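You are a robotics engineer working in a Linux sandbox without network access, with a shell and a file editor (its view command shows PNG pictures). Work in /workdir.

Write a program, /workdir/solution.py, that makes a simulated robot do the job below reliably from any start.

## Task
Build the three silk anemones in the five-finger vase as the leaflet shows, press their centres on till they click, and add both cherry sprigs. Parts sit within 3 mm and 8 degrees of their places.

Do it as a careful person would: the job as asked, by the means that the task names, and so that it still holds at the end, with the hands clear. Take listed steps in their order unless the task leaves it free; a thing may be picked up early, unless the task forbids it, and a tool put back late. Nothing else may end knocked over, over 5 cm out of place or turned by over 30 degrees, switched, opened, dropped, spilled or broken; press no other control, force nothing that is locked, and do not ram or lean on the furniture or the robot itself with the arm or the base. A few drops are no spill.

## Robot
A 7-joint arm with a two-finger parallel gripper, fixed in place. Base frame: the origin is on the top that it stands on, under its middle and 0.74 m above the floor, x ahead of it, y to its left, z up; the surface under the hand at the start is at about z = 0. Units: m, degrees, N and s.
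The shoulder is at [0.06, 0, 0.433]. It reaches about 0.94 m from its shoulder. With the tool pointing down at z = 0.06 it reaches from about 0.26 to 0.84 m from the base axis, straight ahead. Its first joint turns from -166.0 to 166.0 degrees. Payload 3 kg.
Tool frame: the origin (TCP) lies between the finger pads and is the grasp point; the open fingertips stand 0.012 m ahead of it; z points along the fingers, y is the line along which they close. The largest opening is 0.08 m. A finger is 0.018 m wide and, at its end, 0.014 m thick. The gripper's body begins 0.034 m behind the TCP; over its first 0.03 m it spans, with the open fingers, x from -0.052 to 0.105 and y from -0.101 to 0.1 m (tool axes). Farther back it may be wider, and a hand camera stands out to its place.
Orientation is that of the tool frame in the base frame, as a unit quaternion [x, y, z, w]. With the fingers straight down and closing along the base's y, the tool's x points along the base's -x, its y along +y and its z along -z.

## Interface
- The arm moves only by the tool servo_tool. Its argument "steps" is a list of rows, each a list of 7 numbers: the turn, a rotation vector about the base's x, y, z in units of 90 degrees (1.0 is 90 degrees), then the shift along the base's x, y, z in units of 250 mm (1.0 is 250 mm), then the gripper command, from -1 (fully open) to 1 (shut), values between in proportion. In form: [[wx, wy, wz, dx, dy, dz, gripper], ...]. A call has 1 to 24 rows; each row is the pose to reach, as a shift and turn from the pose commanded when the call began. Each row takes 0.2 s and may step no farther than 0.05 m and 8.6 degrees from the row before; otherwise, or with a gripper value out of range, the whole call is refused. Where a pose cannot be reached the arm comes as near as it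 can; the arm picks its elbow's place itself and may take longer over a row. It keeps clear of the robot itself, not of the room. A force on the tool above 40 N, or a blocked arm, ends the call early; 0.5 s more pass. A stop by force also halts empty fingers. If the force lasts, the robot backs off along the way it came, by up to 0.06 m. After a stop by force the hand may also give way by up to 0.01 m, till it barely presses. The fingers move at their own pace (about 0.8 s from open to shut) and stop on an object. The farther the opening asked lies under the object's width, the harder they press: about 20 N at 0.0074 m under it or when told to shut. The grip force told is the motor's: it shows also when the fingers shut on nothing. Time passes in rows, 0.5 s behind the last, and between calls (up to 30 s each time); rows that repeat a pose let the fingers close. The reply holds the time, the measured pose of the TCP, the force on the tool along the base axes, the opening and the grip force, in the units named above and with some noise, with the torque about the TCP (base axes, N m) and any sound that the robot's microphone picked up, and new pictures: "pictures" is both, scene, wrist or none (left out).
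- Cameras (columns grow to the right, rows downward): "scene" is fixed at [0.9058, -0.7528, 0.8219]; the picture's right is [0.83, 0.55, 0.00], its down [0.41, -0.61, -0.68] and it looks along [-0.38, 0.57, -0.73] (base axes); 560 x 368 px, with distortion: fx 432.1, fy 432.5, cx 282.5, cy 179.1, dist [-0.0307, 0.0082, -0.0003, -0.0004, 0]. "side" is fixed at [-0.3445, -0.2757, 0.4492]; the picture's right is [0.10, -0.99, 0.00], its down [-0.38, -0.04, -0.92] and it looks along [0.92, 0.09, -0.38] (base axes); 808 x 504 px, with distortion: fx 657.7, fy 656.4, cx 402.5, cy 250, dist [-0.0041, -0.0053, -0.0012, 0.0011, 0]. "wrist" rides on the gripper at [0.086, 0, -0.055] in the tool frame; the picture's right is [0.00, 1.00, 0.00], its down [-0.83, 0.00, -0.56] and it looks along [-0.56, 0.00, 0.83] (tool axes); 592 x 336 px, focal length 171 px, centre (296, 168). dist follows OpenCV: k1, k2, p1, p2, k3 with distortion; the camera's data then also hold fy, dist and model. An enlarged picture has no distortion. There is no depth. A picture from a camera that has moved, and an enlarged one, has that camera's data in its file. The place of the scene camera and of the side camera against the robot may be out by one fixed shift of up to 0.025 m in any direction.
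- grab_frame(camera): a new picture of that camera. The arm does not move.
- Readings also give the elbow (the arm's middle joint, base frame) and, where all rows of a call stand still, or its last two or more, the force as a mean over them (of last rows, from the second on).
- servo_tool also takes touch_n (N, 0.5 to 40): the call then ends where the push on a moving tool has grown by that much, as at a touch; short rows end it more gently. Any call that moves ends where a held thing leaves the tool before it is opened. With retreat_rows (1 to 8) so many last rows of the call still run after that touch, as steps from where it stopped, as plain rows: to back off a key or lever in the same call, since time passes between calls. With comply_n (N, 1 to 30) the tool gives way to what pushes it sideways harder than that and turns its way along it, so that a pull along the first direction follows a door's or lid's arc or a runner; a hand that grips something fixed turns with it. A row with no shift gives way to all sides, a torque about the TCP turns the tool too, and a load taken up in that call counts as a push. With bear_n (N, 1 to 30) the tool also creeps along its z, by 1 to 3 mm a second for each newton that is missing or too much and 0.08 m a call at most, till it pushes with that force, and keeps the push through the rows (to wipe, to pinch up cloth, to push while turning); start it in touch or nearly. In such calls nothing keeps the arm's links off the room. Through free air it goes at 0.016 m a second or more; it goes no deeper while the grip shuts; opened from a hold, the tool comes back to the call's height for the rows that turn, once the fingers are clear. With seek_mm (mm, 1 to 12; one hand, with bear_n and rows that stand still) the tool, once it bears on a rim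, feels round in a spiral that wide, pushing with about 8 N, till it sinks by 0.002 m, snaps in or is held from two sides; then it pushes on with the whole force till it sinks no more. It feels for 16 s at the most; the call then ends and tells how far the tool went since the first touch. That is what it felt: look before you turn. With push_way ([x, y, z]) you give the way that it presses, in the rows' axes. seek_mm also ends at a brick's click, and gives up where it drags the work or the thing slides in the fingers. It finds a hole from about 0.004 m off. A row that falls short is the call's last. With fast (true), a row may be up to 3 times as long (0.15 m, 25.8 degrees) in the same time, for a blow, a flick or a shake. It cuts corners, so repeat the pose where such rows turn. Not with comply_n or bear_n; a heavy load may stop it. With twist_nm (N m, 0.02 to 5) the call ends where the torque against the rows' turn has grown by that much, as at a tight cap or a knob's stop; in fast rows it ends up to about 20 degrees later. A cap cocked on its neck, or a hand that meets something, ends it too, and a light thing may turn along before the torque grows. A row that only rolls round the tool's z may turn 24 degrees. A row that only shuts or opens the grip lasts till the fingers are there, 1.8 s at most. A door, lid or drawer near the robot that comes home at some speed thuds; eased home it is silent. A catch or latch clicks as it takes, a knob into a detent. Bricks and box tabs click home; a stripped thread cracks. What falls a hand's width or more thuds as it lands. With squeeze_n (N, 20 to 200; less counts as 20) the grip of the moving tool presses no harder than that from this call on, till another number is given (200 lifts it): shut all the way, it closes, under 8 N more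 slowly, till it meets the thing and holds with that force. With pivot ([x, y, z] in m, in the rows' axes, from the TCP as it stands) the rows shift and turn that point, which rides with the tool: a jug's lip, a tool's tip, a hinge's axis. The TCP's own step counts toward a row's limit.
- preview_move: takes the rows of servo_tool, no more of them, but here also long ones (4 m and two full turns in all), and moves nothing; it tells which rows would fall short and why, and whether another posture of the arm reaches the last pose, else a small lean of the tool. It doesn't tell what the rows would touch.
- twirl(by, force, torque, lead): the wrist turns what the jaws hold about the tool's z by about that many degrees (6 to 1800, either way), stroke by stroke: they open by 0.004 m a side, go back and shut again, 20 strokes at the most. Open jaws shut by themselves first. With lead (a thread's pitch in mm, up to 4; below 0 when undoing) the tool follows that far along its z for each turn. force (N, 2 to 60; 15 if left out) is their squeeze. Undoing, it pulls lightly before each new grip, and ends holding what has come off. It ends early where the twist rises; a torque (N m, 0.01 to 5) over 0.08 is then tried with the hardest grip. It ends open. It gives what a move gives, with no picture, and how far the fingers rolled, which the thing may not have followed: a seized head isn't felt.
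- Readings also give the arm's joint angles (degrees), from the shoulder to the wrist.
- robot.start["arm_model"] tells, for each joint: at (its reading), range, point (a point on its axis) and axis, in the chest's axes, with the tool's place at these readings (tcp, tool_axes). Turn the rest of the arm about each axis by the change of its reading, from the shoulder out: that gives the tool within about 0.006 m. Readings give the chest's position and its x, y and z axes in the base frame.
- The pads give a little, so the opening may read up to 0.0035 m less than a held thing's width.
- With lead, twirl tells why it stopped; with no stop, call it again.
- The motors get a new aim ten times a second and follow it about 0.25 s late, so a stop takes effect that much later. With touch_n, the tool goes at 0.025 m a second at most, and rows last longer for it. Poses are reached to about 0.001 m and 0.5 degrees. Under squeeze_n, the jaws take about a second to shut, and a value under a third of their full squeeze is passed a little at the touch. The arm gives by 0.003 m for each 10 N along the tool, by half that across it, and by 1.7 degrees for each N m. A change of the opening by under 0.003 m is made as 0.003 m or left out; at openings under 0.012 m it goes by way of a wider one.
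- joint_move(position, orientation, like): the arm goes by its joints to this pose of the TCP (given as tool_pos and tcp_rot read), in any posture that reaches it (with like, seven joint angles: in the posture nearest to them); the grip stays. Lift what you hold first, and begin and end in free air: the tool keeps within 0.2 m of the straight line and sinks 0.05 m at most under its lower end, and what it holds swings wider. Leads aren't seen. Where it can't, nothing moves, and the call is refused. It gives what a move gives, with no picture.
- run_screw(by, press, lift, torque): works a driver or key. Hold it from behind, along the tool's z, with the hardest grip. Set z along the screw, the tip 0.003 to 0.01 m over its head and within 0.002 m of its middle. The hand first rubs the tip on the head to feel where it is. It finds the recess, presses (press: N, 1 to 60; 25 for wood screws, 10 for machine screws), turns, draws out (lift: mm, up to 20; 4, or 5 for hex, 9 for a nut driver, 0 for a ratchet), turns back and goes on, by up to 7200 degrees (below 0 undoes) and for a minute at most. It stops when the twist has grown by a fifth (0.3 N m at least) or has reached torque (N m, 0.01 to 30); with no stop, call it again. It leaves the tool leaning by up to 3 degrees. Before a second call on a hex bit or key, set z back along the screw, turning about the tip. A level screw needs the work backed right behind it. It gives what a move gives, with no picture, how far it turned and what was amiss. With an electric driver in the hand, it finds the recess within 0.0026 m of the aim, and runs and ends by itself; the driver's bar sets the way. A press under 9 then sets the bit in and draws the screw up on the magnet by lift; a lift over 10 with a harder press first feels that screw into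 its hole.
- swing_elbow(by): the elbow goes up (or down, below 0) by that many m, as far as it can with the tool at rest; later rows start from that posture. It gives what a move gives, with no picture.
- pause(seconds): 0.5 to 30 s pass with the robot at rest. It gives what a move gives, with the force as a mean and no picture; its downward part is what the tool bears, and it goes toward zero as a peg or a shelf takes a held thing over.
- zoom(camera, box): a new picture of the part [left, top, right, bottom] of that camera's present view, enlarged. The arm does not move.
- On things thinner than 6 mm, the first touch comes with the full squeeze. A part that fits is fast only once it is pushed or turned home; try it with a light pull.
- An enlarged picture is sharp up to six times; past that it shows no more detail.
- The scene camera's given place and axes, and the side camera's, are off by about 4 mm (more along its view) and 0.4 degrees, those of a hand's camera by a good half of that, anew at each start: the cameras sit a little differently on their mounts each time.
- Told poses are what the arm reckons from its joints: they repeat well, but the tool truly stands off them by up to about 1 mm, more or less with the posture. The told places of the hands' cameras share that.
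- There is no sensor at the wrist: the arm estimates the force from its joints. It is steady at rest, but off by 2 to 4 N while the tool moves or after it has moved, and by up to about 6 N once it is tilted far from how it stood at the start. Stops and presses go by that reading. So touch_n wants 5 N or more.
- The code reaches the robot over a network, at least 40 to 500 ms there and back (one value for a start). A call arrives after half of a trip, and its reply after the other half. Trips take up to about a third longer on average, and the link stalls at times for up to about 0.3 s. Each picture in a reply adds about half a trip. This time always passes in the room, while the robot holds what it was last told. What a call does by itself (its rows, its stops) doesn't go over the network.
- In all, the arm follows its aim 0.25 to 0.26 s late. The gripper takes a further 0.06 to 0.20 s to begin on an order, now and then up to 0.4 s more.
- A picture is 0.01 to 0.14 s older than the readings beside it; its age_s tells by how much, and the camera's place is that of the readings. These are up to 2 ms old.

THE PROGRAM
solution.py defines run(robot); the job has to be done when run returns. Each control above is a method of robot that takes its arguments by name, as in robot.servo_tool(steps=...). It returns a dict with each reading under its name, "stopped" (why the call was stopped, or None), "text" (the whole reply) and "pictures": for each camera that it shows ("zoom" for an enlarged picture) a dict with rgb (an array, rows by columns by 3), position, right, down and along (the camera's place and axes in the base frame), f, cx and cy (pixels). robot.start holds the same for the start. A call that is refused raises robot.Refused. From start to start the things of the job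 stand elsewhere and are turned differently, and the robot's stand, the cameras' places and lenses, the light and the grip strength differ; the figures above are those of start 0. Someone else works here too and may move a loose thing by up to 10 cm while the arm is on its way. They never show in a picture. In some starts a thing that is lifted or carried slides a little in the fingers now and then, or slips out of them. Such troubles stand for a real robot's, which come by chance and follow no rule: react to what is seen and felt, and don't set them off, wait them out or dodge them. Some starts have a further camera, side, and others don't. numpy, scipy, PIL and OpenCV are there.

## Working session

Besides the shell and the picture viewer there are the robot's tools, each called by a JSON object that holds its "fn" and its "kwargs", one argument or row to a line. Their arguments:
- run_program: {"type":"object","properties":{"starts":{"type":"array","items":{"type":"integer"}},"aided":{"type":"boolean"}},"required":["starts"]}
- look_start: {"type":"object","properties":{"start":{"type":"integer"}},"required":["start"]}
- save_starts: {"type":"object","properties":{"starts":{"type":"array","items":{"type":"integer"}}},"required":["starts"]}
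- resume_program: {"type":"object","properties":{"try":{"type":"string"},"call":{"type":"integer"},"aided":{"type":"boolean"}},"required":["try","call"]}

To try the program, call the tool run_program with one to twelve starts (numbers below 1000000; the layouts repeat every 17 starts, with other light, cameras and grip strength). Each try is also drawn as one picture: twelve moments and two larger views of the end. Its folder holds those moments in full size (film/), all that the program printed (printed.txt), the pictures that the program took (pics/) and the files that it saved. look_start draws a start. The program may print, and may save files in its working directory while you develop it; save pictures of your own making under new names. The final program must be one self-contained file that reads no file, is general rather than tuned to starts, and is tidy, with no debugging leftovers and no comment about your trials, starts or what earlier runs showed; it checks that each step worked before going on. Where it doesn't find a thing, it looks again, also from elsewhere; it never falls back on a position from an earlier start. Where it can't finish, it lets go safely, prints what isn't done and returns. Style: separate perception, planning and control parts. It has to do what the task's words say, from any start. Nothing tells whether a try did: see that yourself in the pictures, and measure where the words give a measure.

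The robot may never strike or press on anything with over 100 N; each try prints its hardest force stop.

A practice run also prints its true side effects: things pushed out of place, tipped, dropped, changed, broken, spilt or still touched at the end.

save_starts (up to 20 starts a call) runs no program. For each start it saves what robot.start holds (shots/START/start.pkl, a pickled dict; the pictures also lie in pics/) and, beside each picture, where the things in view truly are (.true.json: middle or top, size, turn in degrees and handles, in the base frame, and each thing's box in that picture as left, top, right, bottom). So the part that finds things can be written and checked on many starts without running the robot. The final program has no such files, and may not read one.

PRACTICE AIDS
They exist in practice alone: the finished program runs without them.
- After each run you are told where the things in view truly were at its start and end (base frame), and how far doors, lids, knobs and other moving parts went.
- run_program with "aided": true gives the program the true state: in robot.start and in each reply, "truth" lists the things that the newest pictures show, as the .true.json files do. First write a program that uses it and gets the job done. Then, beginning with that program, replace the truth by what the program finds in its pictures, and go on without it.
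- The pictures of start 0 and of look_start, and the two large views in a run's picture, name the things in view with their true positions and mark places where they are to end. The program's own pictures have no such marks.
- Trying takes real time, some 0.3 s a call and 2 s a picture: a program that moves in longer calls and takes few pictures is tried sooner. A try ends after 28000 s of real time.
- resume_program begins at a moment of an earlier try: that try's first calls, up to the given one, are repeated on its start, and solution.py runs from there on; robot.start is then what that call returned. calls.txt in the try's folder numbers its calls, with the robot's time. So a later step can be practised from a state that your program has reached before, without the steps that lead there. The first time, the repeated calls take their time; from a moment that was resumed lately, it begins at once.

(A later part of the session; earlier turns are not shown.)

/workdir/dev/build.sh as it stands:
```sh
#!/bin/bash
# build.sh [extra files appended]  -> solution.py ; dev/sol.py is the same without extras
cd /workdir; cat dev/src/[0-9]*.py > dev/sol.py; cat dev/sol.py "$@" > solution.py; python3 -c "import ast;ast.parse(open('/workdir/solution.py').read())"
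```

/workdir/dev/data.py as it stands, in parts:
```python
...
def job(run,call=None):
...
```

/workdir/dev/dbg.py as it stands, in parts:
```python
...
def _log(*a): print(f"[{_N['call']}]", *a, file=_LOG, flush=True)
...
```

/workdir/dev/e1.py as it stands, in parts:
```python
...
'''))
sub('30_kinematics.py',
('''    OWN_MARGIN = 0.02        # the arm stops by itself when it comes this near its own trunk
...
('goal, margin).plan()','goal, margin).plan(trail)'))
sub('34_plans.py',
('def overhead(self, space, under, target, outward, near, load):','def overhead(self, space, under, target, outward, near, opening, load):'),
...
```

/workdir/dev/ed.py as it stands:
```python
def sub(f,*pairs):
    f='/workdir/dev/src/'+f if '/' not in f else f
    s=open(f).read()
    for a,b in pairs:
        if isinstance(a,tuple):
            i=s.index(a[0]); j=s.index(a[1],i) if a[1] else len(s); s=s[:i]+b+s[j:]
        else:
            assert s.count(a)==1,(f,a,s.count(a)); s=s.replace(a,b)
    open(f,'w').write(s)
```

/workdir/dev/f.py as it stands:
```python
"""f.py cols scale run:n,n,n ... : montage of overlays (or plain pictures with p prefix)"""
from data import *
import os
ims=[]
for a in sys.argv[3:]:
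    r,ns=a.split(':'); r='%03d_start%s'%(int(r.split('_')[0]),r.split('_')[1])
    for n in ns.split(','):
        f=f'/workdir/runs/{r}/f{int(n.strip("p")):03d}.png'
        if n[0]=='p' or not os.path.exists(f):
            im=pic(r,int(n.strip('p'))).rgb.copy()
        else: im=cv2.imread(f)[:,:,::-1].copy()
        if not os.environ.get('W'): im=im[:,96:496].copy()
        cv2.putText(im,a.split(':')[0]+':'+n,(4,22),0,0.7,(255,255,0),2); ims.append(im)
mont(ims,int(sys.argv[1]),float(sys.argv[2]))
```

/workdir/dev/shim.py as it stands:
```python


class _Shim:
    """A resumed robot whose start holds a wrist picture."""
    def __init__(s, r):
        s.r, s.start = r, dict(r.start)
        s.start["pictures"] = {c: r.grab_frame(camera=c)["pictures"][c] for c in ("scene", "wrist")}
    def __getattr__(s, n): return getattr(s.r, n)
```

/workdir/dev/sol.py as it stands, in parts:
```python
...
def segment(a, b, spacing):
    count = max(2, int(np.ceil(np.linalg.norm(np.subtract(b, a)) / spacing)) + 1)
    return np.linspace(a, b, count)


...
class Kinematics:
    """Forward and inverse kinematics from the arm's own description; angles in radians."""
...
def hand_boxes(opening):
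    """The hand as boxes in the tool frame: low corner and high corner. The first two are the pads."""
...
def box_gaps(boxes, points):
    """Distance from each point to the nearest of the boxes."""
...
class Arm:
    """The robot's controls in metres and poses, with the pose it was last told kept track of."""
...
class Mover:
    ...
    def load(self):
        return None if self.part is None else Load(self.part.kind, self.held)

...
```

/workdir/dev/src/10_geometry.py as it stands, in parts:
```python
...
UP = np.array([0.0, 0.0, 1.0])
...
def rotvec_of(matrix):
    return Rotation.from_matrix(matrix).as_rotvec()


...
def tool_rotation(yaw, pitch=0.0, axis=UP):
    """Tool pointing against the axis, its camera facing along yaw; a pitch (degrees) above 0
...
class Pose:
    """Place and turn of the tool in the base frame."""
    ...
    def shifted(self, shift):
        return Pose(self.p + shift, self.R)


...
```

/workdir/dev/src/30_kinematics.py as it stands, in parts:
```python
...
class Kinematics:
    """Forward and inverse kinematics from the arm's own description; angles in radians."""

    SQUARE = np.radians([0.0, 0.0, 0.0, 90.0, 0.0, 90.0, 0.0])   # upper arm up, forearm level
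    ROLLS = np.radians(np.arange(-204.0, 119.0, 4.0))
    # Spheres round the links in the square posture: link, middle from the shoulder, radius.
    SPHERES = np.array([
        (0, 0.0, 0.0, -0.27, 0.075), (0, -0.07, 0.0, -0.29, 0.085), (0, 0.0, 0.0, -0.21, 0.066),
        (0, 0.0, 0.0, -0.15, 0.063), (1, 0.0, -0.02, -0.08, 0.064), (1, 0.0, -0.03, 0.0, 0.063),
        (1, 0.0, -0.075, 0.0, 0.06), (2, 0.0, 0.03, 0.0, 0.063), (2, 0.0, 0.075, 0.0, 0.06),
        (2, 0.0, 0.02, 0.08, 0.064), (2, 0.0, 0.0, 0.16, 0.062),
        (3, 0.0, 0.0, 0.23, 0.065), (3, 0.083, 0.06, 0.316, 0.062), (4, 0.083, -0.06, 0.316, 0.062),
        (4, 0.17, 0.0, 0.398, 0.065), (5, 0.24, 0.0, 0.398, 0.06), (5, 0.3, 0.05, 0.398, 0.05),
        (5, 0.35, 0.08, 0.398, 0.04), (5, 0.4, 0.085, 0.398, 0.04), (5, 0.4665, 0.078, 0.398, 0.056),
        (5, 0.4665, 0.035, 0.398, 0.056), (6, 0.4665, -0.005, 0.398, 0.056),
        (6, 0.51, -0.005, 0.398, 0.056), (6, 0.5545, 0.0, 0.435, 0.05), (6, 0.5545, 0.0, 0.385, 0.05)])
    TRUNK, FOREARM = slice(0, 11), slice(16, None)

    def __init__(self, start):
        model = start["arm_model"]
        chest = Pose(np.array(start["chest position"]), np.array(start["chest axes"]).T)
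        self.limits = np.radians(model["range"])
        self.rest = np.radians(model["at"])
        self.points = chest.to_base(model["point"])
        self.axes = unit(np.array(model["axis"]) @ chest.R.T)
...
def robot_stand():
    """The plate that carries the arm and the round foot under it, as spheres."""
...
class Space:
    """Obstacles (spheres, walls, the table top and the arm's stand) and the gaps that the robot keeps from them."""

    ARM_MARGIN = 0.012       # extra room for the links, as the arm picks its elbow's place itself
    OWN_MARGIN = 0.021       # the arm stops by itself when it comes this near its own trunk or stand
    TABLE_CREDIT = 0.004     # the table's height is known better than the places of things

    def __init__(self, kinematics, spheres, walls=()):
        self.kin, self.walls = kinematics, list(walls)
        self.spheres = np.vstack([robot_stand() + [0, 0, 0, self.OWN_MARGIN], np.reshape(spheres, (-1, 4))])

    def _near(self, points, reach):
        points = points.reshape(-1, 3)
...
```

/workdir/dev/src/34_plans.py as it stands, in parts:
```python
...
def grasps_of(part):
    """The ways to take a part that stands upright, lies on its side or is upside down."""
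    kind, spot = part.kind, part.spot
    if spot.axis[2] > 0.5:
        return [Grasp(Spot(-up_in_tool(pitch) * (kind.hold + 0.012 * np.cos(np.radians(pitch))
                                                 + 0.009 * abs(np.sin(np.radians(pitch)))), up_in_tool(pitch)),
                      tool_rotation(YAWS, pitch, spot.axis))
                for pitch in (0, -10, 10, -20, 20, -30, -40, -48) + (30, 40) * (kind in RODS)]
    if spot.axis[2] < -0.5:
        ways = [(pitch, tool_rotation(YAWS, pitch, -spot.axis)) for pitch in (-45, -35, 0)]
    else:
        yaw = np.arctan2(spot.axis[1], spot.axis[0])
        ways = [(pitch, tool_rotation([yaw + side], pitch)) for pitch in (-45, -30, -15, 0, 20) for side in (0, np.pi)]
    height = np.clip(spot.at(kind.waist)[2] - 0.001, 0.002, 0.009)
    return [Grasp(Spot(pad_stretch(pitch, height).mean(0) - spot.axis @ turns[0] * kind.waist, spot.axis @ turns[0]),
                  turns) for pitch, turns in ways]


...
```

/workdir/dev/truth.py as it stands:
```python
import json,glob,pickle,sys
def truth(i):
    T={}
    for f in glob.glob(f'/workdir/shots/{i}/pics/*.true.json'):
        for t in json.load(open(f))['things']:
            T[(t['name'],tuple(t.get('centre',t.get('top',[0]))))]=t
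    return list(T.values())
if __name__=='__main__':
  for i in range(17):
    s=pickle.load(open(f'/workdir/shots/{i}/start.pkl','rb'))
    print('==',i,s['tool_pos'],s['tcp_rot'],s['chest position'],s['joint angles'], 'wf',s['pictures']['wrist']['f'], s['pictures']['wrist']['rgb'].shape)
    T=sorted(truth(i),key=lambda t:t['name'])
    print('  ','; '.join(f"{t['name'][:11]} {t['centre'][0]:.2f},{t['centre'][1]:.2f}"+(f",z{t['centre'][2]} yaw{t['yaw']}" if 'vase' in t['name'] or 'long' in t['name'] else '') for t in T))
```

```bash
cd /workdir/dev; cat > t2.py <<'E'
from data import *
import re
np.set_printoptions(precision=0,suppress=True,linewidth=160)
j=job('030_start18',246); kin=j.mover.kin; print(kin.shoulder*1e3)
out=[]
for d in sorted(glob.glob('/workdir/runs/0[123]*')):
    i=int(d.split('start')[1].split('_')[0])
    if not glob.glob(d+'/p0*.pkl'): continue
    for f in sorted(glob.glob(d+'/p[0-9]*.pkl')):
        try: _,p,R,o,*_=pickle.load(open(f,'rb'))
        except Exception: continue
        if np.hypot(p[0],p[1])>0.3 or p[2]>0.25: continue
        B=S.hand_boxes(o); ax=S.segment([0.06,0,0.1],[0.06,0,0.43],0.005)
        G=np.array([S.box_gaps(B[i:i+1],(ax-p)@R) for i in range(len(B))])*1e3
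        b,k=np.unravel_index(G.argmin(),G.shape)
        out.append((G.min(),f[14:],p*1e3,b,round(ax[k,2]*1e3)))
seen=set()
for o in sorted(out,key=lambda o:o[0]):
    k=tuple((o[2]/8).round())
    if k not in seen: seen.add(k); print(round(o[0]),*o[1:])
E
python3 t2.py | head -16
```

```text
[ 60.   0. 433.]
86 030_start18/p078.pkl [210.  88. 224.] 6 345
87 023_start19/p043.pkl [185.  -2.  16.] 9 125
91 030_start21/p268.pkl [229.  21. 123.] 9 185
91 023_start31/p102.pkl [187. -33.  24.] 9 135
96 030_start18/p083.pkl [207.  -2. 125.] 8 175
97 030_start18/p076.pkl [209.   6.  62.] 9 165
98 030_start21/p199.pkl [248.  -9. 113.] 12 230
99 015_start6/p012.pkl [  64. -186.  194.] 6 230
100 016_start13/p013.pkl [191. -76.  24.] 9 130
101 015_start6/p013.pkl [  64. -189.  149.] 6 185
103 030_start21/p142.pkl [264. -25. 112.] 6 205
103 030_start21/p288.pkl [258. -39. 123.] 12 240
104 016_start9/p099.pkl [232. -30.  24.] 9 120
105 022_start9/p091.pkl [  92. -161.  112.] 8 190
105 022_start9/p090.pkl [  93. -161.  156.] 8 235Exception ignored on flushing sys.stdout:
BrokenPipeError: [Errno 32] Broken pipe
```

```bash
cd /workdir; cat > dev/exp.py <<'E'


def _exp(robot):
    arm = Arm(_Shim(robot)); kin = Kinematics(robot.start)
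    _log(np.degrees(arm.q), arm.pose.p)
    def probe(target):
        shift, spin = target.p - arm.pose.p, rotvec_of(target.R @ arm.pose.R.T)
        r = robot.preview_move(steps=[[*map(float, spin / (np.pi / 2)), *map(float, shift / 0.25), -0.9]])
        return r["text"]
    def ok(t): return "short" not in probe(t) 
    _log(probe(arm.pose.shifted(UP * -0.04)))
    _log(probe(arm.pose.shifted(UP * -0.01)))
    ax = segment([0.06, 0, 0.1], [0.06, 0, 0.43], 0.005); B = hand_boxes(0.076)
    yaw0 = np.arctan2(-arm.pose.R[1, 0], -arm.pose.R[0, 0])
    for pitch in (-30, -40, -48):
        for dyaw in (0, 20):
            for z in (0.016, 0.03, 0.05, 0.08):
                R = tool_rotation(np.pi + np.radians(dyaw), pitch)
                lo, hi = 0.14, 0.26
                for _ in range(6):
                    x = (lo + hi) / 2
                    t = probe(Pose(np.array([x, 0.006, z]), R))
                    if "body" in t or "joint" in t: lo = x; why = t
                    else: hi = x
                G = np.array([box_gaps(B[i:i + 1], (ax - [hi, 0.006, z]) @ R) for i in range(len(B))]) * 1e3
                b, k = np.unravel_index(G.argmin(), G.shape)
                _log(pitch, dyaw, z, round(hi * 1e3), round(G.min()), b, round(ax[k, 2] * 1e3), why[:110])
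_runjob = _exp
E
dev/build.sh dev/dbg.py dev/shim.py dev/exp.py; grep -n "def tool_rotation" -A12 dev/src/10_geometry.py
```

```text
55:def tool_rotation(yaw, pitch=0.0, axis=UP):
56-    """Tool pointing against the axis, its camera facing along yaw; a pitch (degrees) above 0
57-    swings the fingers the way the camera faces."""
58-    yaw, pitch = np.broadcast_arrays(np.asarray(yaw, float), np.radians(pitch))
59-    spin = turn(yaw.reshape(-1, 1) * UP)
60-    lean = turn(pitch.reshape(-1, 1) * np.array([0.0, -1.0, 0.0]))
61-    result = frame_about(axis) @ spin @ np.diag([-1.0, 1.0, -1.0]) @ lean
62-    return result.reshape(yaw.shape + (3, 3))
63-
64-
65-@dataclass
66-class Pose:
67-    """Place and turn of the tool in the base frame."""
```

{"fn": "resume_program", "kwargs": {
  "try": "030_start18",
  "call": 250,
  "aided": true
}}

```text
start 18: the program ran to its end; ended at 525 s after 148 calls; force stops 0; side effects: none; picture: runs/032_start18/film.png
truly, at the start (base frame, m): five-finger vase middle [0.527, -0.178, 0.04], turned 122.0 degrees; short flower stem middle [0.84, -0.119, 0.065], turned 180.0 degrees; calyx middle [0.826, -0.023, 0.005], turned 94.0 degrees; large petal ring middle [0.206, -0.119, 0.009], turned 138.0 degrees; small petal ring middle [0.374, 0.048, 0.008], turned 127.0 degrees; long flower stem middle [0.708, -0.119, 0.083], turned 180.0 degrees; calyx middle [0.82, -0.178, 0.005], turned 41.0 degrees; large petal ring middle [0.197, 0.006, 0.009], turned -102.0 degrees; small petal ring middle [0.552, 0.063, 0.008], turned -147.0 degrees; short flower stem middle [0.796, -0.119, 0.065], turned 180.0 degrees; calyx middle [0.562, -0.024, 0.005], turned -31.0 degrees; large petal ring middle [0.327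, -0.071, 0.009], turned -178.0 degrees; small petal ring middle [0.291, 0.007, 0.008], turned -23.0 degrees; cherry blossom sprig middle [0.664, -0.119, 0.063], turned 180.0 degrees; cherry blossom sprig middle [0.752, -0.119, 0.063], turned 180.0 degrees; flower centre middle [0.783, 0.047, 0.01], turned -27.0 degrees
truly, at the end (base frame, m): five-finger vase middle [0.527, -0.178, 0.04], turned 122.0 degrees; short flower stem middle [0.478, -0.099, 0.106], turned -110.0 degrees; calyx middle [0.473, -0.09, 0.142], turned 95.0 degrees; large petal ring middle [0.584, -0.27, 0.155], turned -41.0 degrees; small petal ring middle [0.374, 0.048, 0.008], turned 127.0 degrees; long flower stem middle [0.527, -0.178, 0.126], turned 141.0 degrees; calyx middle [0.527, -0.178, 0.182], turned -33.0 degrees; large petal ring middle [0.197, 0.006, 0.009], turned -102.0 degrees; small petal ring middle [0.552, 0.063, 0.008], turned -147.0 degrees; short flower stem middle [0.576, -0.257, 0.106], turned 123.0 degrees; calyx middle [0.582, -0.266, 0.142], turned -51.0 degrees; large petal ring middle [0.471, -0.087, 0.156], turned 131.0 degrees; small petal ring middle [0.291, 0.007, 0.008], turned -23.0 degrees; cherry blossom sprig middle [0.664, -0.119, 0.063], turned 180.0 degrees; cherry blossom sprig middle [0.752, -0.119, 0.063], turned 180.0 degrees; flower centre middle [0.783, 0.047, 0.01], turned -27.0 degrees
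```

```bash
cd /workdir; cut -c1-330 runs/032_start18/log.txt
```

```text
[2]    ~ 3.16 times; it has an f, cx and cy of its own F [-1.   1.9 -0.2]
[2] [ -0.2  28.9   1.2 164.6   0.3  26.5   0.7] [0.21 0.01 0.06]
[3] every row is in reach
[4] every row is in reach
[10] -30 0 0.016 260 77 11 140 would fall short: row 1 (row 1: the arm would meet the robot's body; short by 0.044 m and 117.0 degrees; no cl
[16] -30 0 0.03 260 77 11 155 would fall short: row 1 (row 1: the arm would meet the robot's body; short by 0.038 m and 117.0 degrees; no cl
[22] -30 0 0.05 260 77 11 175 would fall short: row 1 (row 1: the arm would meet the robot's body; short by 0.032 m and 114.0 degrees; no cl
[28] -30 0 0.08 260 77 11 205 would fall short: row 1 (row 1: the arm would meet the robot's body; short by 0.031 m and 107.0 degrees; no cl
[34] -30 20 0.016 260 69 11 140 would fall short: row 1 (row 1: the arm would meet the robot's body; short by 0.04 m and 95.0 degrees; no clea
[40] -30 20 0.03 260 69 11 155 would fall short: row 1 (row 1: the arm would meet the robot's body; short by 0.035 m and 95.0 degrees; no cle
[46] -30 20 0.05 260 69 11 175 would fall short: row 1 (row 1: the arm would meet the robot's body; short by 0.029 m and 92.0 degrees; no cle
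[52] -30 20 0.08 260 69 11 205 would fall short: row 1 (row 1: the arm would meet the robot's body; short by 0.027 m and 85.0 degrees; no cle
[58] -40 0 0.016 260 57 11 120 would fall short: row 1 (row 1: the arm would meet the robot's body; short by 0.045 m and 120.0 degrees; no cl
[64] -40 0 0.03 260 57 11 130 would fall short: row 1 (row 1: the arm would meet the robot's body; short by 0.039 m and 120.0 degrees; no cl
[70] -40 0 0.05 260 57 11 150 would fall short: row 1 (row 1: the arm would meet the robot's body; short by 0.033 m and 120.0 degrees; no cl
[76] -40 0 0.08 260 57 11 180 would fall short: row 1 (row 1: the arm would meet the robot's body; short by 0.033 m and 115.0 degrees; no cl
[82] -40 20 0.016 260 51 11 120 would fall short: row 1 (row 1: the arm would meet the robot's body; short by 0.041 m and 98.0 degrees; no cle
[88] -40 20 0.03 260 51 11 130 would fall short: row 1 (row 1: the arm would meet the robot's body; short by 0.036 m and 98.0 degrees; no cle
[94] -40 20 0.05 260 51 11 150 would fall short: row 1 (row 1: the arm would meet the robot's body; short by 0.03 m and 98.0 degrees; no clea
[100] -40 20 0.08 260 51 11 180 would fall short: row 1 (row 1: the arm would meet the robot's body; short by 0.03 m and 92.0 degrees; no clea
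[106] -48 0 0.016 260 44 11 100 would fall short: row 1 (row 1: the arm would meet the robot's body; short by 0.045 m and 121.0 degrees; no cl
[112] -48 0 0.03 260 44 11 110 would fall short: row 1 (row 1: the arm would meet the robot's body; short by 0.039 m and 121.0 degrees; no cl
[118] -48 0 0.05 260 44 11 130 would fall short: row 1 (row 1: the arm would meet the robot's body; short by 0.034 m and 121.0 degrees; no cl
[124] -48 0 0.08 260 44 11 160 would fall short: row 1 (row 1: the arm would meet the robot's body; short by 0.035 m and 121.0 degrees; no cl
[130] -48 20 0.016 260 39 11 100 would fall short: row 1 (row 1: the arm would meet the robot's body; short by 0.042 m and 100.0 degrees; no cl
[136] -48 20 0.03 260 39 11 110 would fall short: row 1 (row 1: the arm would meet the robot's body; short by 0.036 m and 100.0 degrees; no cl
[142] -48 20 0.05 260 39 11 130 would fall short: row 1 (row 1: the arm would meet the robot's body; short by 0.031 m and 100.0 degrees; no cl
[148] -48 20 0.08 260 39 11 160 would fall short: row 1 (row 1: the arm would meet the robot's body; short by 0.031 m and 98.0 degrees; no cle
```

```bash
cd /workdir; sed -i 's/np.pi + np.radians(dyaw)/np.radians(dyaw)/; s/why\[:110\]/why[25:100]/' dev/exp.py; dev/build.sh dev/dbg.py dev/shim.py dev/exp.py
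```

```text
(no output)
```

{"fn": "resume_program", "kwargs": {
  "try": "030_start18",
  "call": 250,
  "aided": true
}}

```text
start 18: the program ran to its end; ended at 525 s after 148 calls; force stops 0; side effects: none; picture: runs/033_start18/film.png
truly, at the start (base frame, m): five-finger vase middle [0.527, -0.178, 0.04], turned 122.0 degrees; short flower stem middle [0.84, -0.119, 0.065], turned 180.0 degrees; calyx middle [0.826, -0.023, 0.005], turned 94.0 degrees; large petal ring middle [0.206, -0.119, 0.009], turned 138.0 degrees; small petal ring middle [0.374, 0.048, 0.008], turned 127.0 degrees; long flower stem middle [0.708, -0.119, 0.083], turned 180.0 degrees; calyx middle [0.82, -0.178, 0.005], turned 41.0 degrees; large petal ring middle [0.197, 0.006, 0.009], turned -102.0 degrees; small petal ring middle [0.552, 0.063, 0.008], turned -147.0 degrees; short flower stem middle [0.796, -0.119, 0.065], turned 180.0 degrees; calyx middle [0.562, -0.024, 0.005], turned -31.0 degrees; large petal ring middle [0.327, -0.071, 0.009], turned -178.0 degrees; small petal ring middle [0.291, 0.007, 0.008], turned -23.0 degrees; cherry blossom sprig middle [0.664, -0.119, 0.063], turned 180.0 degrees; cherry blossom sprig middle [0.752, -0.119, 0.063], turned 180.0 degrees; flower centre middle [0.783, 0.047, 0.01], turned -27.0 degrees
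truly, at the end (base frame, m): five-finger vase middle [0.527, -0.178, 0.04], turned 122.0 degrees; short flower stem middle [0.478, -0.099, 0.106], turned -110.0 degrees; calyx middle [0.473, -0.09, 0.142], turned 95.0 degrees; large petal ring middle [0.584, -0.27, 0.155], turned -41.0 degrees; small petal ring middle [0.374, 0.048, 0.008], turned 127.0 degrees; long flower stem middle [0.527, -0.178, 0.126], turned 141.0 degrees; calyx middle [0.527, -0.178, 0.182], turned -33.0 degrees; large petal ring middle [0.197, 0.006, 0.009], turned -102.0 degrees; small petal ring middle [0.552, 0.063, 0.008], turned -147.0 degrees; short flower stem middle [0.576, -0.257, 0.106], turned 123.0 degrees; calyx middle [0.582, -0.266, 0.142], turned -51.0 degrees; large petal ring middle [0.471, -0.087, 0.156], turned 131.0 degrees; small petal ring middle [0.291, 0.007, 0.008], turned -23.0 degrees; cherry blossom sprig middle [0.664, -0.119, 0.063], turned 180.0 degrees; cherry blossom sprig middle [0.752, -0.119, 0.063], turned 180.0 degrees; flower centre middle [0.783, 0.047, 0.01], turned -27.0 degrees
```

```bash
cd /workdir; cut -c1-130 runs/033_start18/log.txt
```

```text
[2]    ~ 3.16 times; it has an f, cx and cy of its own F [-1.   1.9 -0.2]
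[2] [ -0.2  28.9   1.2 164.6   0.3  26.5   0.7] [0.21 0.01 0.06]
[3] every row is in reach
[4] every row is in reach
[10] -30 0 0.016 217 87 9 110 row 1: the arm would meet the robot's body; short by 0.019 m and 4.0 degree
[16] -30 0 0.03 221 91 9 125 row 1: the arm would meet the robot's body; short by 0.006 m and 2.0 degree
[22] -30 0 0.05 223 93 9 145 row 1: the arm would meet the robot's body; short by 0.003 m and 2.0 degree
[28] -30 0 0.08 221 91 9 175 row 1: the arm would meet the robot's body; short by 0.006 m and 3.0 degree
[34] -30 20 0.016 217 87 9 110 row 1: the arm would meet the robot's body; short by 0.025 m and 12.0 degre
[40] -30 20 0.03 221 91 9 125 row 1: the arm would meet the robot's body; short by 0.013 m and 9.0 degree
[46] -30 20 0.05 223 92 9 145 row 1: the arm would meet the robot's body; short by 0.005 m and 7.0 degree
[52] -30 20 0.08 223 92 9 175 row 1: the arm would meet the robot's body; short by 0.004 m and 5.0 degree
[58] -40 0 0.016 198 86 9 120 row 1: the arm would meet the robot's body; short by 0.015 m and 0.0 degree
[64] -40 0 0.03 200 88 9 135 row 1: the arm would meet the robot's body; short by 0.01 m and 0.0 degrees
[70] -40 0 0.05 202 89 9 155 row 1: the arm would meet the robot's body; short by 0.005 m and 0.0 degree
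[76] -40 0 0.08 204 91 9 185 row 1: the arm would meet the robot's body; short by 0.005 m and 0.0 degree
[82] -40 20 0.016 200 86 9 120 row 1: the arm would meet the robot's body; short by 0.018 m and 7.0 degree
[88] -40 20 0.03 202 88 9 135 row 1: the arm would meet the robot's body; short by 0.011 m and 7.0 degree
[94] -40 20 0.05 204 90 9 155 row 1: the arm would meet the robot's body; short by 0.005 m and 7.0 degree
[100] -40 20 0.08 206 92 9 185 row 1: the arm would meet the robot's body; short by 0.005 m and 6.0 degree
[106] -48 0 0.016 181 84 9 125 row 1: the arm would meet the robot's body; short by 0.021 m and 3.0 degree
[112] -48 0 0.03 185 88 9 140 row 1: the arm would meet the robot's body; short by 0.012 m and 2.0 degree
[118] -48 0 0.05 189 91 9 160 row 1: the arm would meet the robot's body; short by 0.006 m and 2.0 degree
[124] -48 0 0.08 189 91 9 190 row 1: the arm would meet the robot's body; short by 0.01 m and 3.0 degrees
[130] -48 20 0.016 185 85 9 125 row 1: the arm would meet the robot's body; short by 0.012 m and 5.0 degree
[136] -48 20 0.03 187 87 9 140 row 1: the arm would meet the robot's body; short by 0.014 m and 8.0 degree
[142] -48 20 0.05 191 91 9 160 row 1: the arm would meet the robot's body; short by 0.008 m and 7.0 degree
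[148] -48 20 0.08 192 93 9 190 row 1: the arm would meet the robot's body; short by 0.004 m and 4.0 degree
```

```bash
cd /workdir/dev; cat > e4.py <<'E'
from ed import sub
sub('30_kinematics.py',
('''        (0, 0.0, 0.0, -0.27, 0.075), (0, -0.07, 0.0, -0.29, 0.085), (0, 0.0, 0.0, -0.21, 0.066),
        (0, 0.0, 0.0, -0.15, 0.063),''','''        (0, 0.0, 0.0, -0.305, 0.074), (0, 0.0, 0.0, -0.27, 0.078), (0, 0.0, 0.0, -0.235, 0.078),
        (0, -0.07, 0.0, -0.29, 0.085), (0, 0.0, 0.0, -0.195, 0.075),
        (0, 0.0, 0.0, -0.15, 0.07),'''),
('slice(0, 11), slice(16, None)','slice(0, 13), slice(18, None)'),
('0.021       # the arm stops by itself when it comes this near its own trunk or stand','0.03        # the arm stops by itself when it comes this near its own trunk'),
('robot_stand() + [0, 0, 0, self.OWN_MARGIN], np','robot_stand(), np'))
sub('34_plans.py',('-30, -40, -48) + (30','-30, -40, -44, -48) + (30'))
E
python3 e4.py;  cd ..; dev/build.sh dev/dbg.py; cd dev; (python3 fake.py 1 2>&1 | cut -c1-600) & cd /workdir/dev; python3 fake.py 8 | cut -c1-600; wait
```

```text
1 37s 0 sh4/-10(0,1) ca4/-10(0,0) ca2/10(1,0) la0/-40(0,0) la4/-10(0,0) la2/-44(3,0) sm4/-10(1,5) ce0/10(0,7) ce4/-10(0,7) ce2/-10(5,7)
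8 43s 0 lo2/-20(0,1) sh0/-40(1,1) sh4/-48(1,1) ca0/-20(0,0) ca4/10(1,0) ca2/-48(3,0) la0/-20(0,0) la4/-10(0,0) la2/10(1,0) sm0/-20(0,5) sm4/10(0,5) sm2/-10(0,5) ce0/-20(0,7) ce4/20(1,7) ce2/-30(0,7) sp3/-30(0,3)
```

{"fn": "run_program", "kwargs": {
  "starts": [17,18,20,21,25,28],
  "aided": true
}}

```text
start 17: the program ran to its end; ended at 745 s after 512 calls; force stops 0; side effects: none; picture: runs/034_start17/film.png
truly, at the start (base frame, m): five-finger vase middle [0.414, -0.091, 0.04], turned 113.0 degrees; short flower stem middle [0.116, -0.239, 0.065], turned -5.0 degrees; calyx middle [0.28, -0.115, 0.005], turned -140.0 degrees; large petal ring middle [0.663, -0.184, 0.009], turned -86.0 degrees; small petal ring middle [0.807, -0.299, 0.008], turned -158.0 degrees; long flower stem middle [0.247, -0.25, 0.083], turned -5.0 degrees; calyx middle [0.473, -0.255, 0.005], turned -57.0 degrees; large petal ring middle [0.787, -0.162, 0.009], turned 142.0 degrees; small petal ring middle [0.585, -0.229, 0.008], turned 93.0 degrees; short flower stem middle [0.16, -0.243, 0.065], turned -5.0 degrees; calyx middle [0.35, -0.257, 0.005], turned 139.0 degrees; large petal ring middle [0.692, -0.359, 0.009], turned 139.0 degrees; small petal ring middle [0.496, -0.336, 0.008], turned 37.0 degrees; cherry blossom sprig middle [0.291, -0.254, 0.063], turned -5.0 degrees; cherry blossom sprig middle [0.203, -0.247, 0.063], turned -5.0 degrees; flower centre middle [0.53, -0.238, 0.01], turned 74.0 degrees
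truly, at the end (base frame, m): five-finger vase middle [0.414, -0.091, 0.04], turned 113.0 degrees; short flower stem middle [0.378, -0.005, 0.106], turned 52.0 degrees; calyx middle [0.454, -0.186, 0.142], turned -102.0 degrees; large petal ring middle [0.456, -0.19, 0.156], turned -108.0 degrees; small petal ring middle [0.456, -0.19, 0.158], turned 151.0 degrees; long flower stem middle [0.414, -0.091, 0.126], turned 0.0 degrees; calyx middle [0.374, 0.006, 0.142], turned -55.0 degrees; large petal ring middle [0.415, -0.091, 0.196], turned 131.0 degrees; small petal ring middle [0.415, -0.09, 0.199], turned 53.0 degrees; short flower stem middle [0.45, -0.176, 0.106], turned 2.0 degrees; calyx middle [0.414, -0.09, 0.182], turned 101.0 degrees; large petal ring middle [0.372, 0.009, 0.155], turned 152.0 degrees; small petal ring middle [0.372, 0.01, 0.158], turned 129.0 degrees; cherry blossom sprig middle [0.432, -0.133, 0.106], turned -48.0 degrees; cherry blossom sprig middle [0.396, -0.048, 0.106], turned 135.0 degrees; flower centre middle [0.371, 0.011, 0.165], turned 45.0 degrees
Done: three anemones and two sprigs stand in the vase.

start 18: the program ran to its end; ended at 938 s after 518 calls; force stops 0; side effects: none; picture: runs/034_start18/film.png
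truly, at the start (base frame, m): five-finger vase middle [0.527, -0.178, 0.04], turned 122.0 degrees; short flower stem middle [0.84, -0.119, 0.065], turned 180.0 degrees; calyx middle [0.826, -0.023, 0.005], turned 94.0 degrees; large petal ring middle [0.206, -0.119, 0.009], turned 138.0 degrees; small petal ring middle [0.374, 0.048, 0.008], turned 127.0 degrees; long flower stem middle [0.708, -0.119, 0.083], turned 180.0 degrees; calyx middle [0.82, -0.178, 0.005], turned 41.0 degrees; large petal ring middle [0.197, 0.006, 0.009], turned -102.0 degrees; small petal ring middle [0.552, 0.063, 0.008], turned -147.0 degrees; short flower stem middle [0.796, -0.119, 0.065], turned 180.0 degrees; calyx middle [0.562, -0.024, 0.005], turned -31.0 degrees; large petal ring middle [0.327, -0.071, 0.009], turned -178.0 degrees; small petal ring middle [0.291, 0.007, 0.008], turned -23.0 degrees; cherry blossom sprig middle [0.664, -0.119, 0.063], turned 180.0 degrees; cherry blossom sprig middle [0.752, -0.119, 0.063], turned 180.0 degrees; flower centre middle [0.783, 0.047, 0.01], turned -27.0 degrees
truly, at the end (base frame, m): five-finger vase middle [0.527, -0.178, 0.04], turned 122.0 degrees; short flower stem middle [0.478, -0.099, 0.106], turned -114.0 degrees; calyx middle [0.472, -0.09, 0.142], turned 101.0 degrees; large petal ring middle [0.584, -0.27, 0.155], turned -41.0 degrees; small petal ring middle [0.585, -0.271, 0.158], turned 76.0 degrees; long flower stem middle [0.527, -0.178, 0.126], turned 135.0 degrees; calyx middle [0.527, -0.178, 0.182], turned -36.0 degrees; large petal ring middle [0.527, -0.178, 0.196], turned 146.0 degrees; small petal ring middle [0.527, -0.178, 0.199], turned -145.0 degrees; short flower stem middle [0.576, -0.257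, 0.106], turned 122.0 degrees; calyx middle [0.582, -0.267, 0.142], turned -62.0 degrees; large petal ring middle [0.47, -0.086, 0.155], turned 133.0 degrees; small petal ring middle [0.47, -0.086, 0.158], turned -86.0 degrees; cherry blossom sprig middle [0.551, -0.217, 0.105], turned 92.0 degrees; cherry blossom sprig middle [0.503, -0.139, 0.105], turned 28.0 degrees; flower centre middle [0.469, -0.085, 0.165], turned -35.0 degrees
Done: three anemones and two sprigs stand in the vase.

start 20: the program ran to its end; ended at 965 s after 566 calls; force stops 0; side effects: none; picture: runs/034_start20/film.png
truly, at the start (base frame, m): five-finger vase middle [0.451, -0.011, 0.04], turned 95.0 degrees; short flower stem middle [0.177, -0.204, 0.065], turned 20.0 degrees; calyx middle [0.298, -0.323, 0.005], turned -109.0 degrees; large petal ring middle [0.776, -0.167, 0.009], turned -113.0 degrees; small petal ring middle [0.55, -0.08, 0.008], turned 34.0 degrees; long flower stem middle [0.301, -0.159, 0.083], turned 20.0 degrees; calyx middle [0.349, -0.073, 0.005], turned 171.0 degrees; large petal ring middle [0.551, -0.211, 0.009], turned -157.0 degrees; small petal ring middle [0.424, -0.167, 0.008], turned 7.0 degrees; short flower stem middle [0.218, -0.189, 0.065], turned 20.0 degrees; calyx middle [0.207, -0.267, 0.005], turned -12.0 degrees; large petal ring middle [0.387, -0.312, 0.009], turned -149.0 degrees; small petal ring middle [0.637, -0.308, 0.008], turned -49.0 degrees; cherry blossom sprig middle [0.342, -0.144, 0.063], turned 20.0 degrees; cherry blossom sprig middle [0.259, -0.174, 0.063], turned 20.0 degrees; flower centre middle [0.326, 0.001, 0.01], turned -124.0 degrees
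truly, at the end (base frame, m): five-finger vase middle [0.451, -0.011, 0.04], turned 95.0 degrees; short flower stem middle [0.442, 0.082, 0.106], turned 34.0 degrees; calyx middle [0.46, -0.114, 0.142], turned -96.0 degrees; large petal ring middle [0.461, -0.118, 0.155], turned -154.0 degrees; small petal ring middle [0.461, -0.119, 0.158], turned 40.0 degrees; long flower stem middle [0.451, -0.011, 0.126], turned 71.0 degrees; calyx middle [0.451, -0.011, 0.182], turned 179.0 degrees; large petal ring middle [0.451, -0.011, 0.196], turned -180.0 degrees; small petal ring middle [0.451, -0.011, 0.199], turned 67.0 degrees; short flower stem middle [0.46, -0.103, 0.106], turned 6.0 degrees; calyx middle [0.442, 0.093, 0.142], turned 72.0 degrees; large petal ring middle [0.44, 0.098, 0.156], turned -61.0 degrees; small petal ring middle [0.427, 0.113, 0.164], turned 16.0 degrees; cherry blossom sprig middle [0.455, -0.056, 0.106], turned -12.0 degrees; cherry blossom sprig middle [0.447, 0.035, 0.105], turned 126.0 degrees; flower centre middle [0.326, 0.001, 0.01], turned -124.0 degrees
Not done: the blue small ring for tube 5: it isn't to be seen.
Not done: the centre for tube 5: the part under it is lacking.

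start 21: the program ran to its end; ended at 1007 s after 767 calls; force stops 0; side effects: none; picture: runs/034_start21/film.png
truly, at the start (base frame, m): five-finger vase middle [0.524, 0.069, 0.04], turned -89.0 degrees; short flower stem middle [0.234, 0.014, 0.065], turned 0.0 degrees; calyx middle [0.334, 0.136, 0.005], turned -132.0 degrees; large petal ring middle [0.53, -0.134, 0.009], turned 62.0 degrees; small petal ring middle [0.797, 0.07, 0.008], turned -19.0 degrees; long flower stem middle [0.366, 0.014, 0.083], turned 0.0 degrees; calyx middle [0.401, -0.047, 0.005], turned 44.0 degrees; large petal ring middle [0.741, -0.072, 0.009], turned -73.0 degrees; small petal ring middle [0.635, -0.186, 0.008], turned -16.0 degrees; short flower stem middle [0.278, 0.014, 0.065], turned 0.0 degrees; calyx middle [0.242, -0.127, 0.005], turned 87.0 degrees; large petal ring middle [0.884, -0.168, 0.009], turned -155.0 degrees; small petal ring middle [0.866, 0.02, 0.008], turned -88.0 degrees; cherry blossom sprig middle [0.41, 0.014, 0.063], turned 0.0 degrees; cherry blossom sprig middle [0.322, 0.014, 0.063], turned 0.0 degrees; flower centre middle [0.391, -0.098, 0.01], turned 17.0 degrees
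truly, at the end (base frame, m): five-finger vase middle [0.524, 0.069, 0.04], turned -89.0 degrees; short flower stem middle [0.522, 0.162, 0.106], turned -34.0 degrees; calyx middle [0.526, -0.035, 0.142], turned 180.0 degrees; large petal ring middle [0.527, -0.039, 0.156], turned 35.0 degrees; small petal ring middle [0.541, -0.051, 0.165], turned 51.0 degrees; long flower stem middle [0.525, 0.07, 0.126], turned 1.0 degrees; calyx middle [0.527, 0.07, 0.182], turned 116.0 degrees; large petal ring middle [0.528, 0.07, 0.197], turned -73.0 degrees; small petal ring middle [0.542, 0.065, 0.209], turned -119.0 degrees; short flower stem middle [0.525, -0.023, 0.106], turned 1.0 degrees; calyx middle [0.522, 0.173, 0.142], turned 49.0 degrees; large petal ring middle [0.522, 0.177, 0.155], turned -91.0 degrees; small petal ring middle [0.522, 0.178, 0.158], turned -6.0 degrees; cherry blossom sprig middle [0.524, 0.023, 0.105], turned -60.0 degrees; cherry blossom sprig middle [0.523, 0.116, 0.105], turned 65.0 degrees; flower centre middle [0.522, 0.179, 0.165], turned 89.0 degrees
Not done: the red small ring for tube 1: it isn't to be seen.
Not done: the white small ring for tube 3: it isn't to be seen.
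Not done: the centre for tube 1: the part under it is lacking.
Not done: the centre for tube 3: the part under it is lacking.

start 25: the program ran to its end; ended at 693 s after 504 calls; force stops 0; side effects: none; picture: runs/034_start25/film.png
truly, at the start (base frame, m): five-finger vase middle [0.46, -0.08, 0.04], turned 13.0 degrees; short flower stem middle [0.186, 0.076, 0.065], turned -10.0 degrees; calyx middle [0.308, -0.212, 0.005], turned -22.0 degrees; large petal ring middle [0.696, -0.239, 0.009], turned -39.0 degrees; small petal ring middle [0.648, -0.141, 0.008], turned -94.0 degrees; long flower stem middle [0.316, 0.053, 0.083], turned -10.0 degrees; calyx middle [0.102, -0.146, 0.005], turned -22.0 degrees; large petal ring middle [0.644, -0.022, 0.009], turned 116.0 degrees; small petal ring middle [0.59, -0.227, 0.008], turned -52.0 degrees; short flower stem middle [0.23, 0.068, 0.065], turned -10.0 degrees; calyx middle [0.185, -0.189, 0.005], turned 167.0 degrees; large petal ring middle [0.456, -0.24, 0.009], turned 122.0 degrees; small petal ring middle [0.794, -0.255, 0.008], turned -44.0 degrees; cherry blossom sprig middle [0.359, 0.045, 0.063], turned -10.0 degrees; cherry blossom sprig middle [0.273, 0.061, 0.063], turned -10.0 degrees; flower centre middle [0.375, -0.174, 0.01], turned -166.0 degrees
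truly, at the end (base frame, m): five-finger vase middle [0.46, -0.08, 0.04], turned 13.0 degrees; short flower stem middle [0.55, -0.059, 0.106], turned -48.0 degrees; calyx middle [0.359, -0.105, 0.142], turned 20.0 degrees; large petal ring middle [0.355, -0.106, 0.155], turned -39.0 degrees; small petal ring middle [0.354, -0.106, 0.158], turned -123.0 degrees; long flower stem middle [0.46, -0.08, 0.126], turned -51.0 degrees; calyx middle [0.461, -0.081, 0.182], turned 48.0 degrees; large petal ring middle [0.46, -0.081, 0.196], turned 15.0 degrees; small petal ring middle [0.46, -0.081, 0.199], turned 8.0 degrees; short flower stem middle [0.37, -0.102, 0.106], turned -47.0 degrees; calyx middle [0.562, -0.056, 0.142], turned -168.0 degrees; large petal ring middle [0.566, -0.055, 0.155], turned 133.0 degrees; small petal ring middle [0.566, -0.055, 0.158], turned -15.0 degrees; cherry blossom sprig middle [0.416, -0.091, 0.106], turned 122.0 degrees; cherry blossom sprig middle [0.505, -0.07, 0.106], turned -35.0 degrees; flower centre middle [0.568, -0.054, 0.165], turned -104.0 degrees
Done: three anemones and two sprigs stand in the vase.

start 28: the program ran to its end; ended at 628 s after 484 calls; force stops 0; side effects: none; picture: runs/034_start28/film.png
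truly, at the start (base frame, m): five-finger vase middle [0.374, -0.292, 0.04], turned 168.0 degrees; short flower stem middle [0.153, -0.191, 0.065], turned 0.0 degrees; calyx middle [0.095, -0.279, 0.005], turned -75.0 degrees; large petal ring middle [0.753, -0.262, 0.009], turned 31.0 degrees; small petal ring middle [0.776, -0.405, 0.008], turned -158.0 degrees; long flower stem middle [0.285, -0.192, 0.083], turned 0.0 degrees; calyx middle [0.205, -0.257, 0.005], turned -62.0 degrees; large petal ring middle [0.641, -0.284, 0.009], turned 137.0 degrees; small petal ring middle [0.514, -0.404, 0.008], turned 149.0 degrees; short flower stem middle [0.197, -0.192, 0.065], turned 0.0 degrees; calyx middle [0.169, -0.386, 0.005], turned -54.0 degrees; large petal ring middle [0.52, -0.098, 0.009], turned 62.0 degrees; small petal ring middle [0.624, -0.191, 0.008], turned -138.0 degrees; cherry blossom sprig middle [0.329, -0.192, 0.063], turned 0.0 degrees; cherry blossom sprig middle [0.241, -0.192, 0.063], turned 0.0 degrees; flower centre middle [0.149, -0.269, 0.01], turned 140.0 degrees
truly, at the end (base frame, m): five-finger vase middle [0.374, -0.292, 0.04], turned 168.0 degrees; short flower stem middle [0.284, -0.273, 0.106], turned 2.0 degrees; calyx middle [0.273, -0.271, 0.142], turned -114.0 degrees; large petal ring middle [0.478, -0.315, 0.156], turned 23.0 degrees; small petal ring middle [0.48, -0.315, 0.158], turned -147.0 degrees; long flower stem middle [0.374, -0.292, 0.126], turned -12.0 degrees; calyx middle [0.374, -0.292, 0.182], turned 5.0 degrees; large petal ring middle [0.374, -0.292, 0.196], turned 101.0 degrees; small petal ring middle [0.374, -0.292, 0.199], turned 147.0 degrees; short flower stem middle [0.464, -0.312, 0.106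], turned -21.0 degrees; calyx middle [0.475, -0.314, 0.142], turned -34.0 degrees; large petal ring middle [0.269, -0.27, 0.156], turned -137.0 degrees; small petal ring middle [0.268, -0.27, 0.158], turned 35.0 degrees; cherry blossom sprig middle [0.419, -0.302, 0.105], turned 18.0 degrees; cherry blossom sprig middle [0.329, -0.282, 0.105], turned 48.0 degrees; flower centre middle [0.267, -0.269, 0.165], turned -140.0 degrees
Done: three anemones and two sprigs stand in the vase.
```

```bash
cd /workdir; python3 dev/rep.py 34 | cut -c1-700
```

```text
034_start17  
  2 small ring white: [356] sees_home false; [357] release Missing the white small ring isn't where it should be;
  low: sits_home<sees_home[95]0.07
034_start18  
  2 large ring white: [240] set_down white large ring; [249] find white large ring [ 0.5 -0.34 0.01]; [263] FALLEN large ring (array([ 495.54, -344.28, 9. ]), array([0., 0., 1.])) 0.87;
  low: m[69]0.30
034_start20  
  0 short stem green: [62] slid 4.4 w 4.6 held [57.25 0.74 92.7 ] [-0.53 -0. -0.85];
  4 short stem green: [88] slid 4.4 w 4.8 held [39.96 -0.01 99.95] [-0.37 0. -0.93];
  4 small ring blue: [308] sees_home false; [309] release Missing the blue small ring isn't where it should be; [313] sees_home false; [313] find blue small ring [0.44 0.09 0.15]; [328] FALLEN small ring None 0.3; [328] look_again !!; [352] FALLEN small ring None 0.3; [352] look_again !!; [369] find blue small ring None; [369] look_again !!; [389] FALLEN small ring None 0.3; [389] look_again !!; [412] FALLEN small ring None 0.3; [412] take Lost it isn't to be seen; [412] GAVE UP it isn't to be seen;
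  low: sits_home<sees_home[91, 92]0.13
034_start21  
  2 long stem green: [37] ~ stopped in row 5: the held thing left the tool F [-1.1 -0.1 -2.2]; [38] check_hold Missing the long stem isn't where it should be; [38] find green long stem [0.37 0.01 0.05];
  0 calyx green: [115] pick Missing the calyx isn't where it should be; [115] find green calyx [0.34 0.13 0.01]; [125] FALLEN calyx (array([278.91, 105.65, 5. ]), array([0., 0., 1.])) 0.95;
  0 small ring red: [311] sees_home false; [312] release false; [324] sees_home false; [325] release false; [327] slid 7.7 w 42.8 held [ 2.13 -1.38 23. ] [-0.01 0.03 -1. ]; [343] sees_home false; [344] release false; [356] sees_home false; [357] release false; [359] slid 5.6 w 42.8 held [-0.98 0.61 22.76] [ 0.02 0.01 -1. ]; [372] sees_home false; [373] release false; [375] slid 4.3 w 42.6 held [-0.74 -1.38 21.17] [ 0. 0.06 -1. ]; [385] sees_home false; [386] release Missing the red small ring isn't where it should be; [390] sees_home false; [390] find red small ring [ 0.53 -0.04 0.15]; [400] FALLEN small ring None 0.3; [400] look_again !!; [418] look_again !!; [437] FALLEN small ring None 0.
  2 small ring white: [525] sees_home false; [526] release false; [538] sees_home false; [539] release false; [552] sees_home false; [553] release Missing the white small ring isn't where it should be; [557] sees_home false; [557] find white small ring [0.53 0.07 0.19]; [565] FALLEN small ring None 0.3; [573] FALLEN small ring None 0.3; [573] look_again !!; [593] FALLEN small ring None 0.3; [598] FALLEN small ring None 0.3; [606] FALLEN small ring None 0.3; [606] look_again !!; [625] FALLEN small ring None 0.3; [625] find white small ring None; [625] look_again !!; [648] FALLEN small ring None 0.3; [652] FALLEN small ring None 0.3; [652] look_again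 !!; [672] FALLEN small ring None 0.3; [677]
  low: m[36]0.00 sits_home<sees_home[114, 115]0.15 sits_home<sees_home[161]0.08 sits_home<sees_home[172, 173]0.13
034_start25  
  1 sprig pink: [456] still_holds false; [457] insert false;
  low: pin<m_entry[78]0.41 still_held[107]0.42
034_start28  
  4 short stem green: [89] slid 4.9 w 4.9 held [57.53 0.82 92.35] [-0.53 -0.01 -0.85];
  3 sprig pink: [480] ~ out of reach, approached as far as the arm can: row 1 (row 1: the arm would meet the rob;
```

```bash
cd /workdir; awk -v a=290 -v b=345 -F'[][]' '$2>=a && $2<=b' runs/034_start21/log.txt | cut -c1-190 | head -48; echo; awk -v a=285 -v b=313 -F'[][]' '$2>=a && $2<=b' runs/034_start20/log.txt | cut -c1-190
```

```text
[295] pick -> w 42.8 held [-0.05 -0.25 21.54] [-0. -0. -1.]
[298]   fit fit_part<fit_held [85] sup 0.89 vis 0.89 [ 0.44  0.95 -0.17] [-2.43 -0.34  0.  ]
[298] measure_held -> 3.2 w 42.8 held [ 0.26  1.61 21.36] [ 0.   -0.04 -1.  ]
[299]   fit fit_pin<measure_entry [86] sup 0.51 vis 1.25 [-0.07 -0.12 -0.03] [-0.35  0.06  0.  ]
[306]   fit fit_part<still_held [87] sup 0.94 vis 0.89 [-0.27 -0.65  0.01] [-0.23 -0.15  0.  ]
[307] DEPTH red small ring 0 6.2 6.0
[308]   fit fit_part<still_held [88] sup 0.87 vis 0.89 [ 0.11 -0.17 -0.06] [-0.29 -0.13  0.  ]
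[311]   fit sits_home<sees_home [89] sup 0.91 vis 0.61 [ 0.16 -0.32 -4.83] [1.2 1.1 0. ]
[311] SEAT red small ring -4.83 1.6 0.91
[311] !! sees_home false
[312] !! release false
[314]   fit fit_part<fit_held [90] sup 0.82 vis 0.89 [ 0.53 -0.4  -0.62] [-2.05 -0.73  0.  ]
[314] measure_held -> 2.0 w 42.6 held [ 0.52  1.97 20.66] [ 0.01 -0.08 -1.  ]
[315]   fit fit_pin<measure_entry [91] sup 0.68 vis 1.26 [ 0.21 -0.64  0.03] [ 0.09 -0.07  0.  ]
[319]   fit fit_part<still_held [92] sup 0.92 vis 0.89 [ 0.21 -0.45 -0.22] [-0.47  0.15  0.  ]
[320] DEPTH red small ring 0 5.8 6.0
[321]   fit fit_part<still_held [93] sup 0.93 vis 0.89 [ 0.06 -0.49 -0.1 ] [-0.46  0.16  0.  ]
[324]   fit sits_home<sees_home [94] sup 0.90 vis 0.64 [ 0.79  0.05 -3.88] [0.69 1.05 0.  ]
[324] SEAT red small ring -3.88 1.3 0.9
[324] !! sees_home false
[325] !! release false
[327]   fit fit_part<fit_held [95] sup 0.95 vis 0.89 [ 1.05 -1.16  2.27] [6.05 1.54 0.  ]
[327] !! slid 7.7 w 42.8 held [ 2.13 -1.38 23.  ] [-0.01  0.03 -1.  ]
[330]   fit fit_part<fit_held [96] sup 0.96 vis 0.90 [-0.55  0.62  0.52] [ 1.04 -0.59  0.  ]
[330] measure_held -> 1.6 w 42.8 held [ 1.34 -1.18 23.51] [-0.    0.04 -1.  ]
[331]   fit fit_pin<measure_entry [97] sup 0.72 vis 1.25 [ 0.09 -0.07 -0.03] [-0.1   0.08  0.  ]
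[338]   fit fit_part<still_held [98] sup 0.96 vis 0.90 [-0.11  0.19  0.16] [ 0.31 -0.43  0.  ]
[339] DEPTH red small ring 0 5.7 6.0
[340]   fit fit_part<still_held [99] sup 0.90 vis 0.91 [-0.19  0.25  0.22] [ 0.43 -0.53  0.  ]
[343]   fit sits_home<sees_home [100] sup 0.85 vis 0.55 [-0.1  -0.13 -4.42] [1.2  0.15 0.  ]
[343] SEAT red small ring -4.42 1.2 0.85
[343] !! sees_home false
[344] !! release false

[286]   fit sits_home<sees_home [83] sup 0.97 vis 0.67 [-0.2  -0.45  0.2 ] [ 0.56 -0.42  0.  ]
[286] SEAT red small ring 0.2 0.7 0.97
[286] do_step 4 small ring blue cpu 44
[286] pick blue small ring [ 637.52 -309.96    0.  ] pitch -0 cost 0.03 q [-28.  52.   0.  97.  -0.  31. -28.]
[289]   fit fit_part<measure [84] sup 0.97 vis 1.00 [-0.49  0.61  0.06] [0. 0. 0.]
[292]   fit fit_part<measure [85] sup 0.94 vis 0.91 [-0.04 -0.09  0.08] [0. 0. 0.]
[295] pick -> w 44.4 held [-0.09  0.2  21.75] [ 0. -0. -1.]
[298]   fit fit_part<fit_held [86] sup 0.92 vis 0.91 [ 1.04 -0.61 -0.06] [1.37 0.11 0.  ]
[298] measure_held -> 2.3 w 44.4 held [ 0.99 -0.93 21.69] [-0.    0.02 -1.  ]
[299]   fit fit_pin<measure_entry [87] sup 0.76 vis 1.25 [ 0.44  0.67 -0.07] [ 0.46 -0.22  0.  ]
[303]   fit fit_part<still_held [88] sup 0.93 vis 0.90 [-0.3   0.08 -0.02] [0.25 0.16 0.  ]
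[304] DEPTH blue small ring 4 6.1 6.0
[305]   fit fit_part<still_held [89] sup 0.91 vis 0.90 [0.19 0.03 0.29] [0.29 0.15 0.  ]
[308]   fit sits_home<sees_home [90] sup 0.86 vis 0.64 [-1.11  0.29 -3.84] [-0.61 -1.08  0.  ]
[308] SEAT blue small ring -3.84 1.2 0.86
[308] !! sees_home false
[309] !! release Missing the blue small ring isn't where it should be
[313]   fit sits_home<sees_home [91, 92] sup 0.13 vis 0.66 [ 0.88  0.66 -1.36] [0.05 0.33 0.  ] [0.16 0.1 ]
[313] SEAT blue small ring -1.36 0.3 0.13
[313] !! sees_home false
[313] find !! blue small ring [0.44 0.09 0.15]
```

```bash
cd /workdir/dev; python3 f.py 4 0.6 34_21:88,89,93,94 34_20:89,90,91,92,83 34_17:94,95,96
```

```text
(no output)
```

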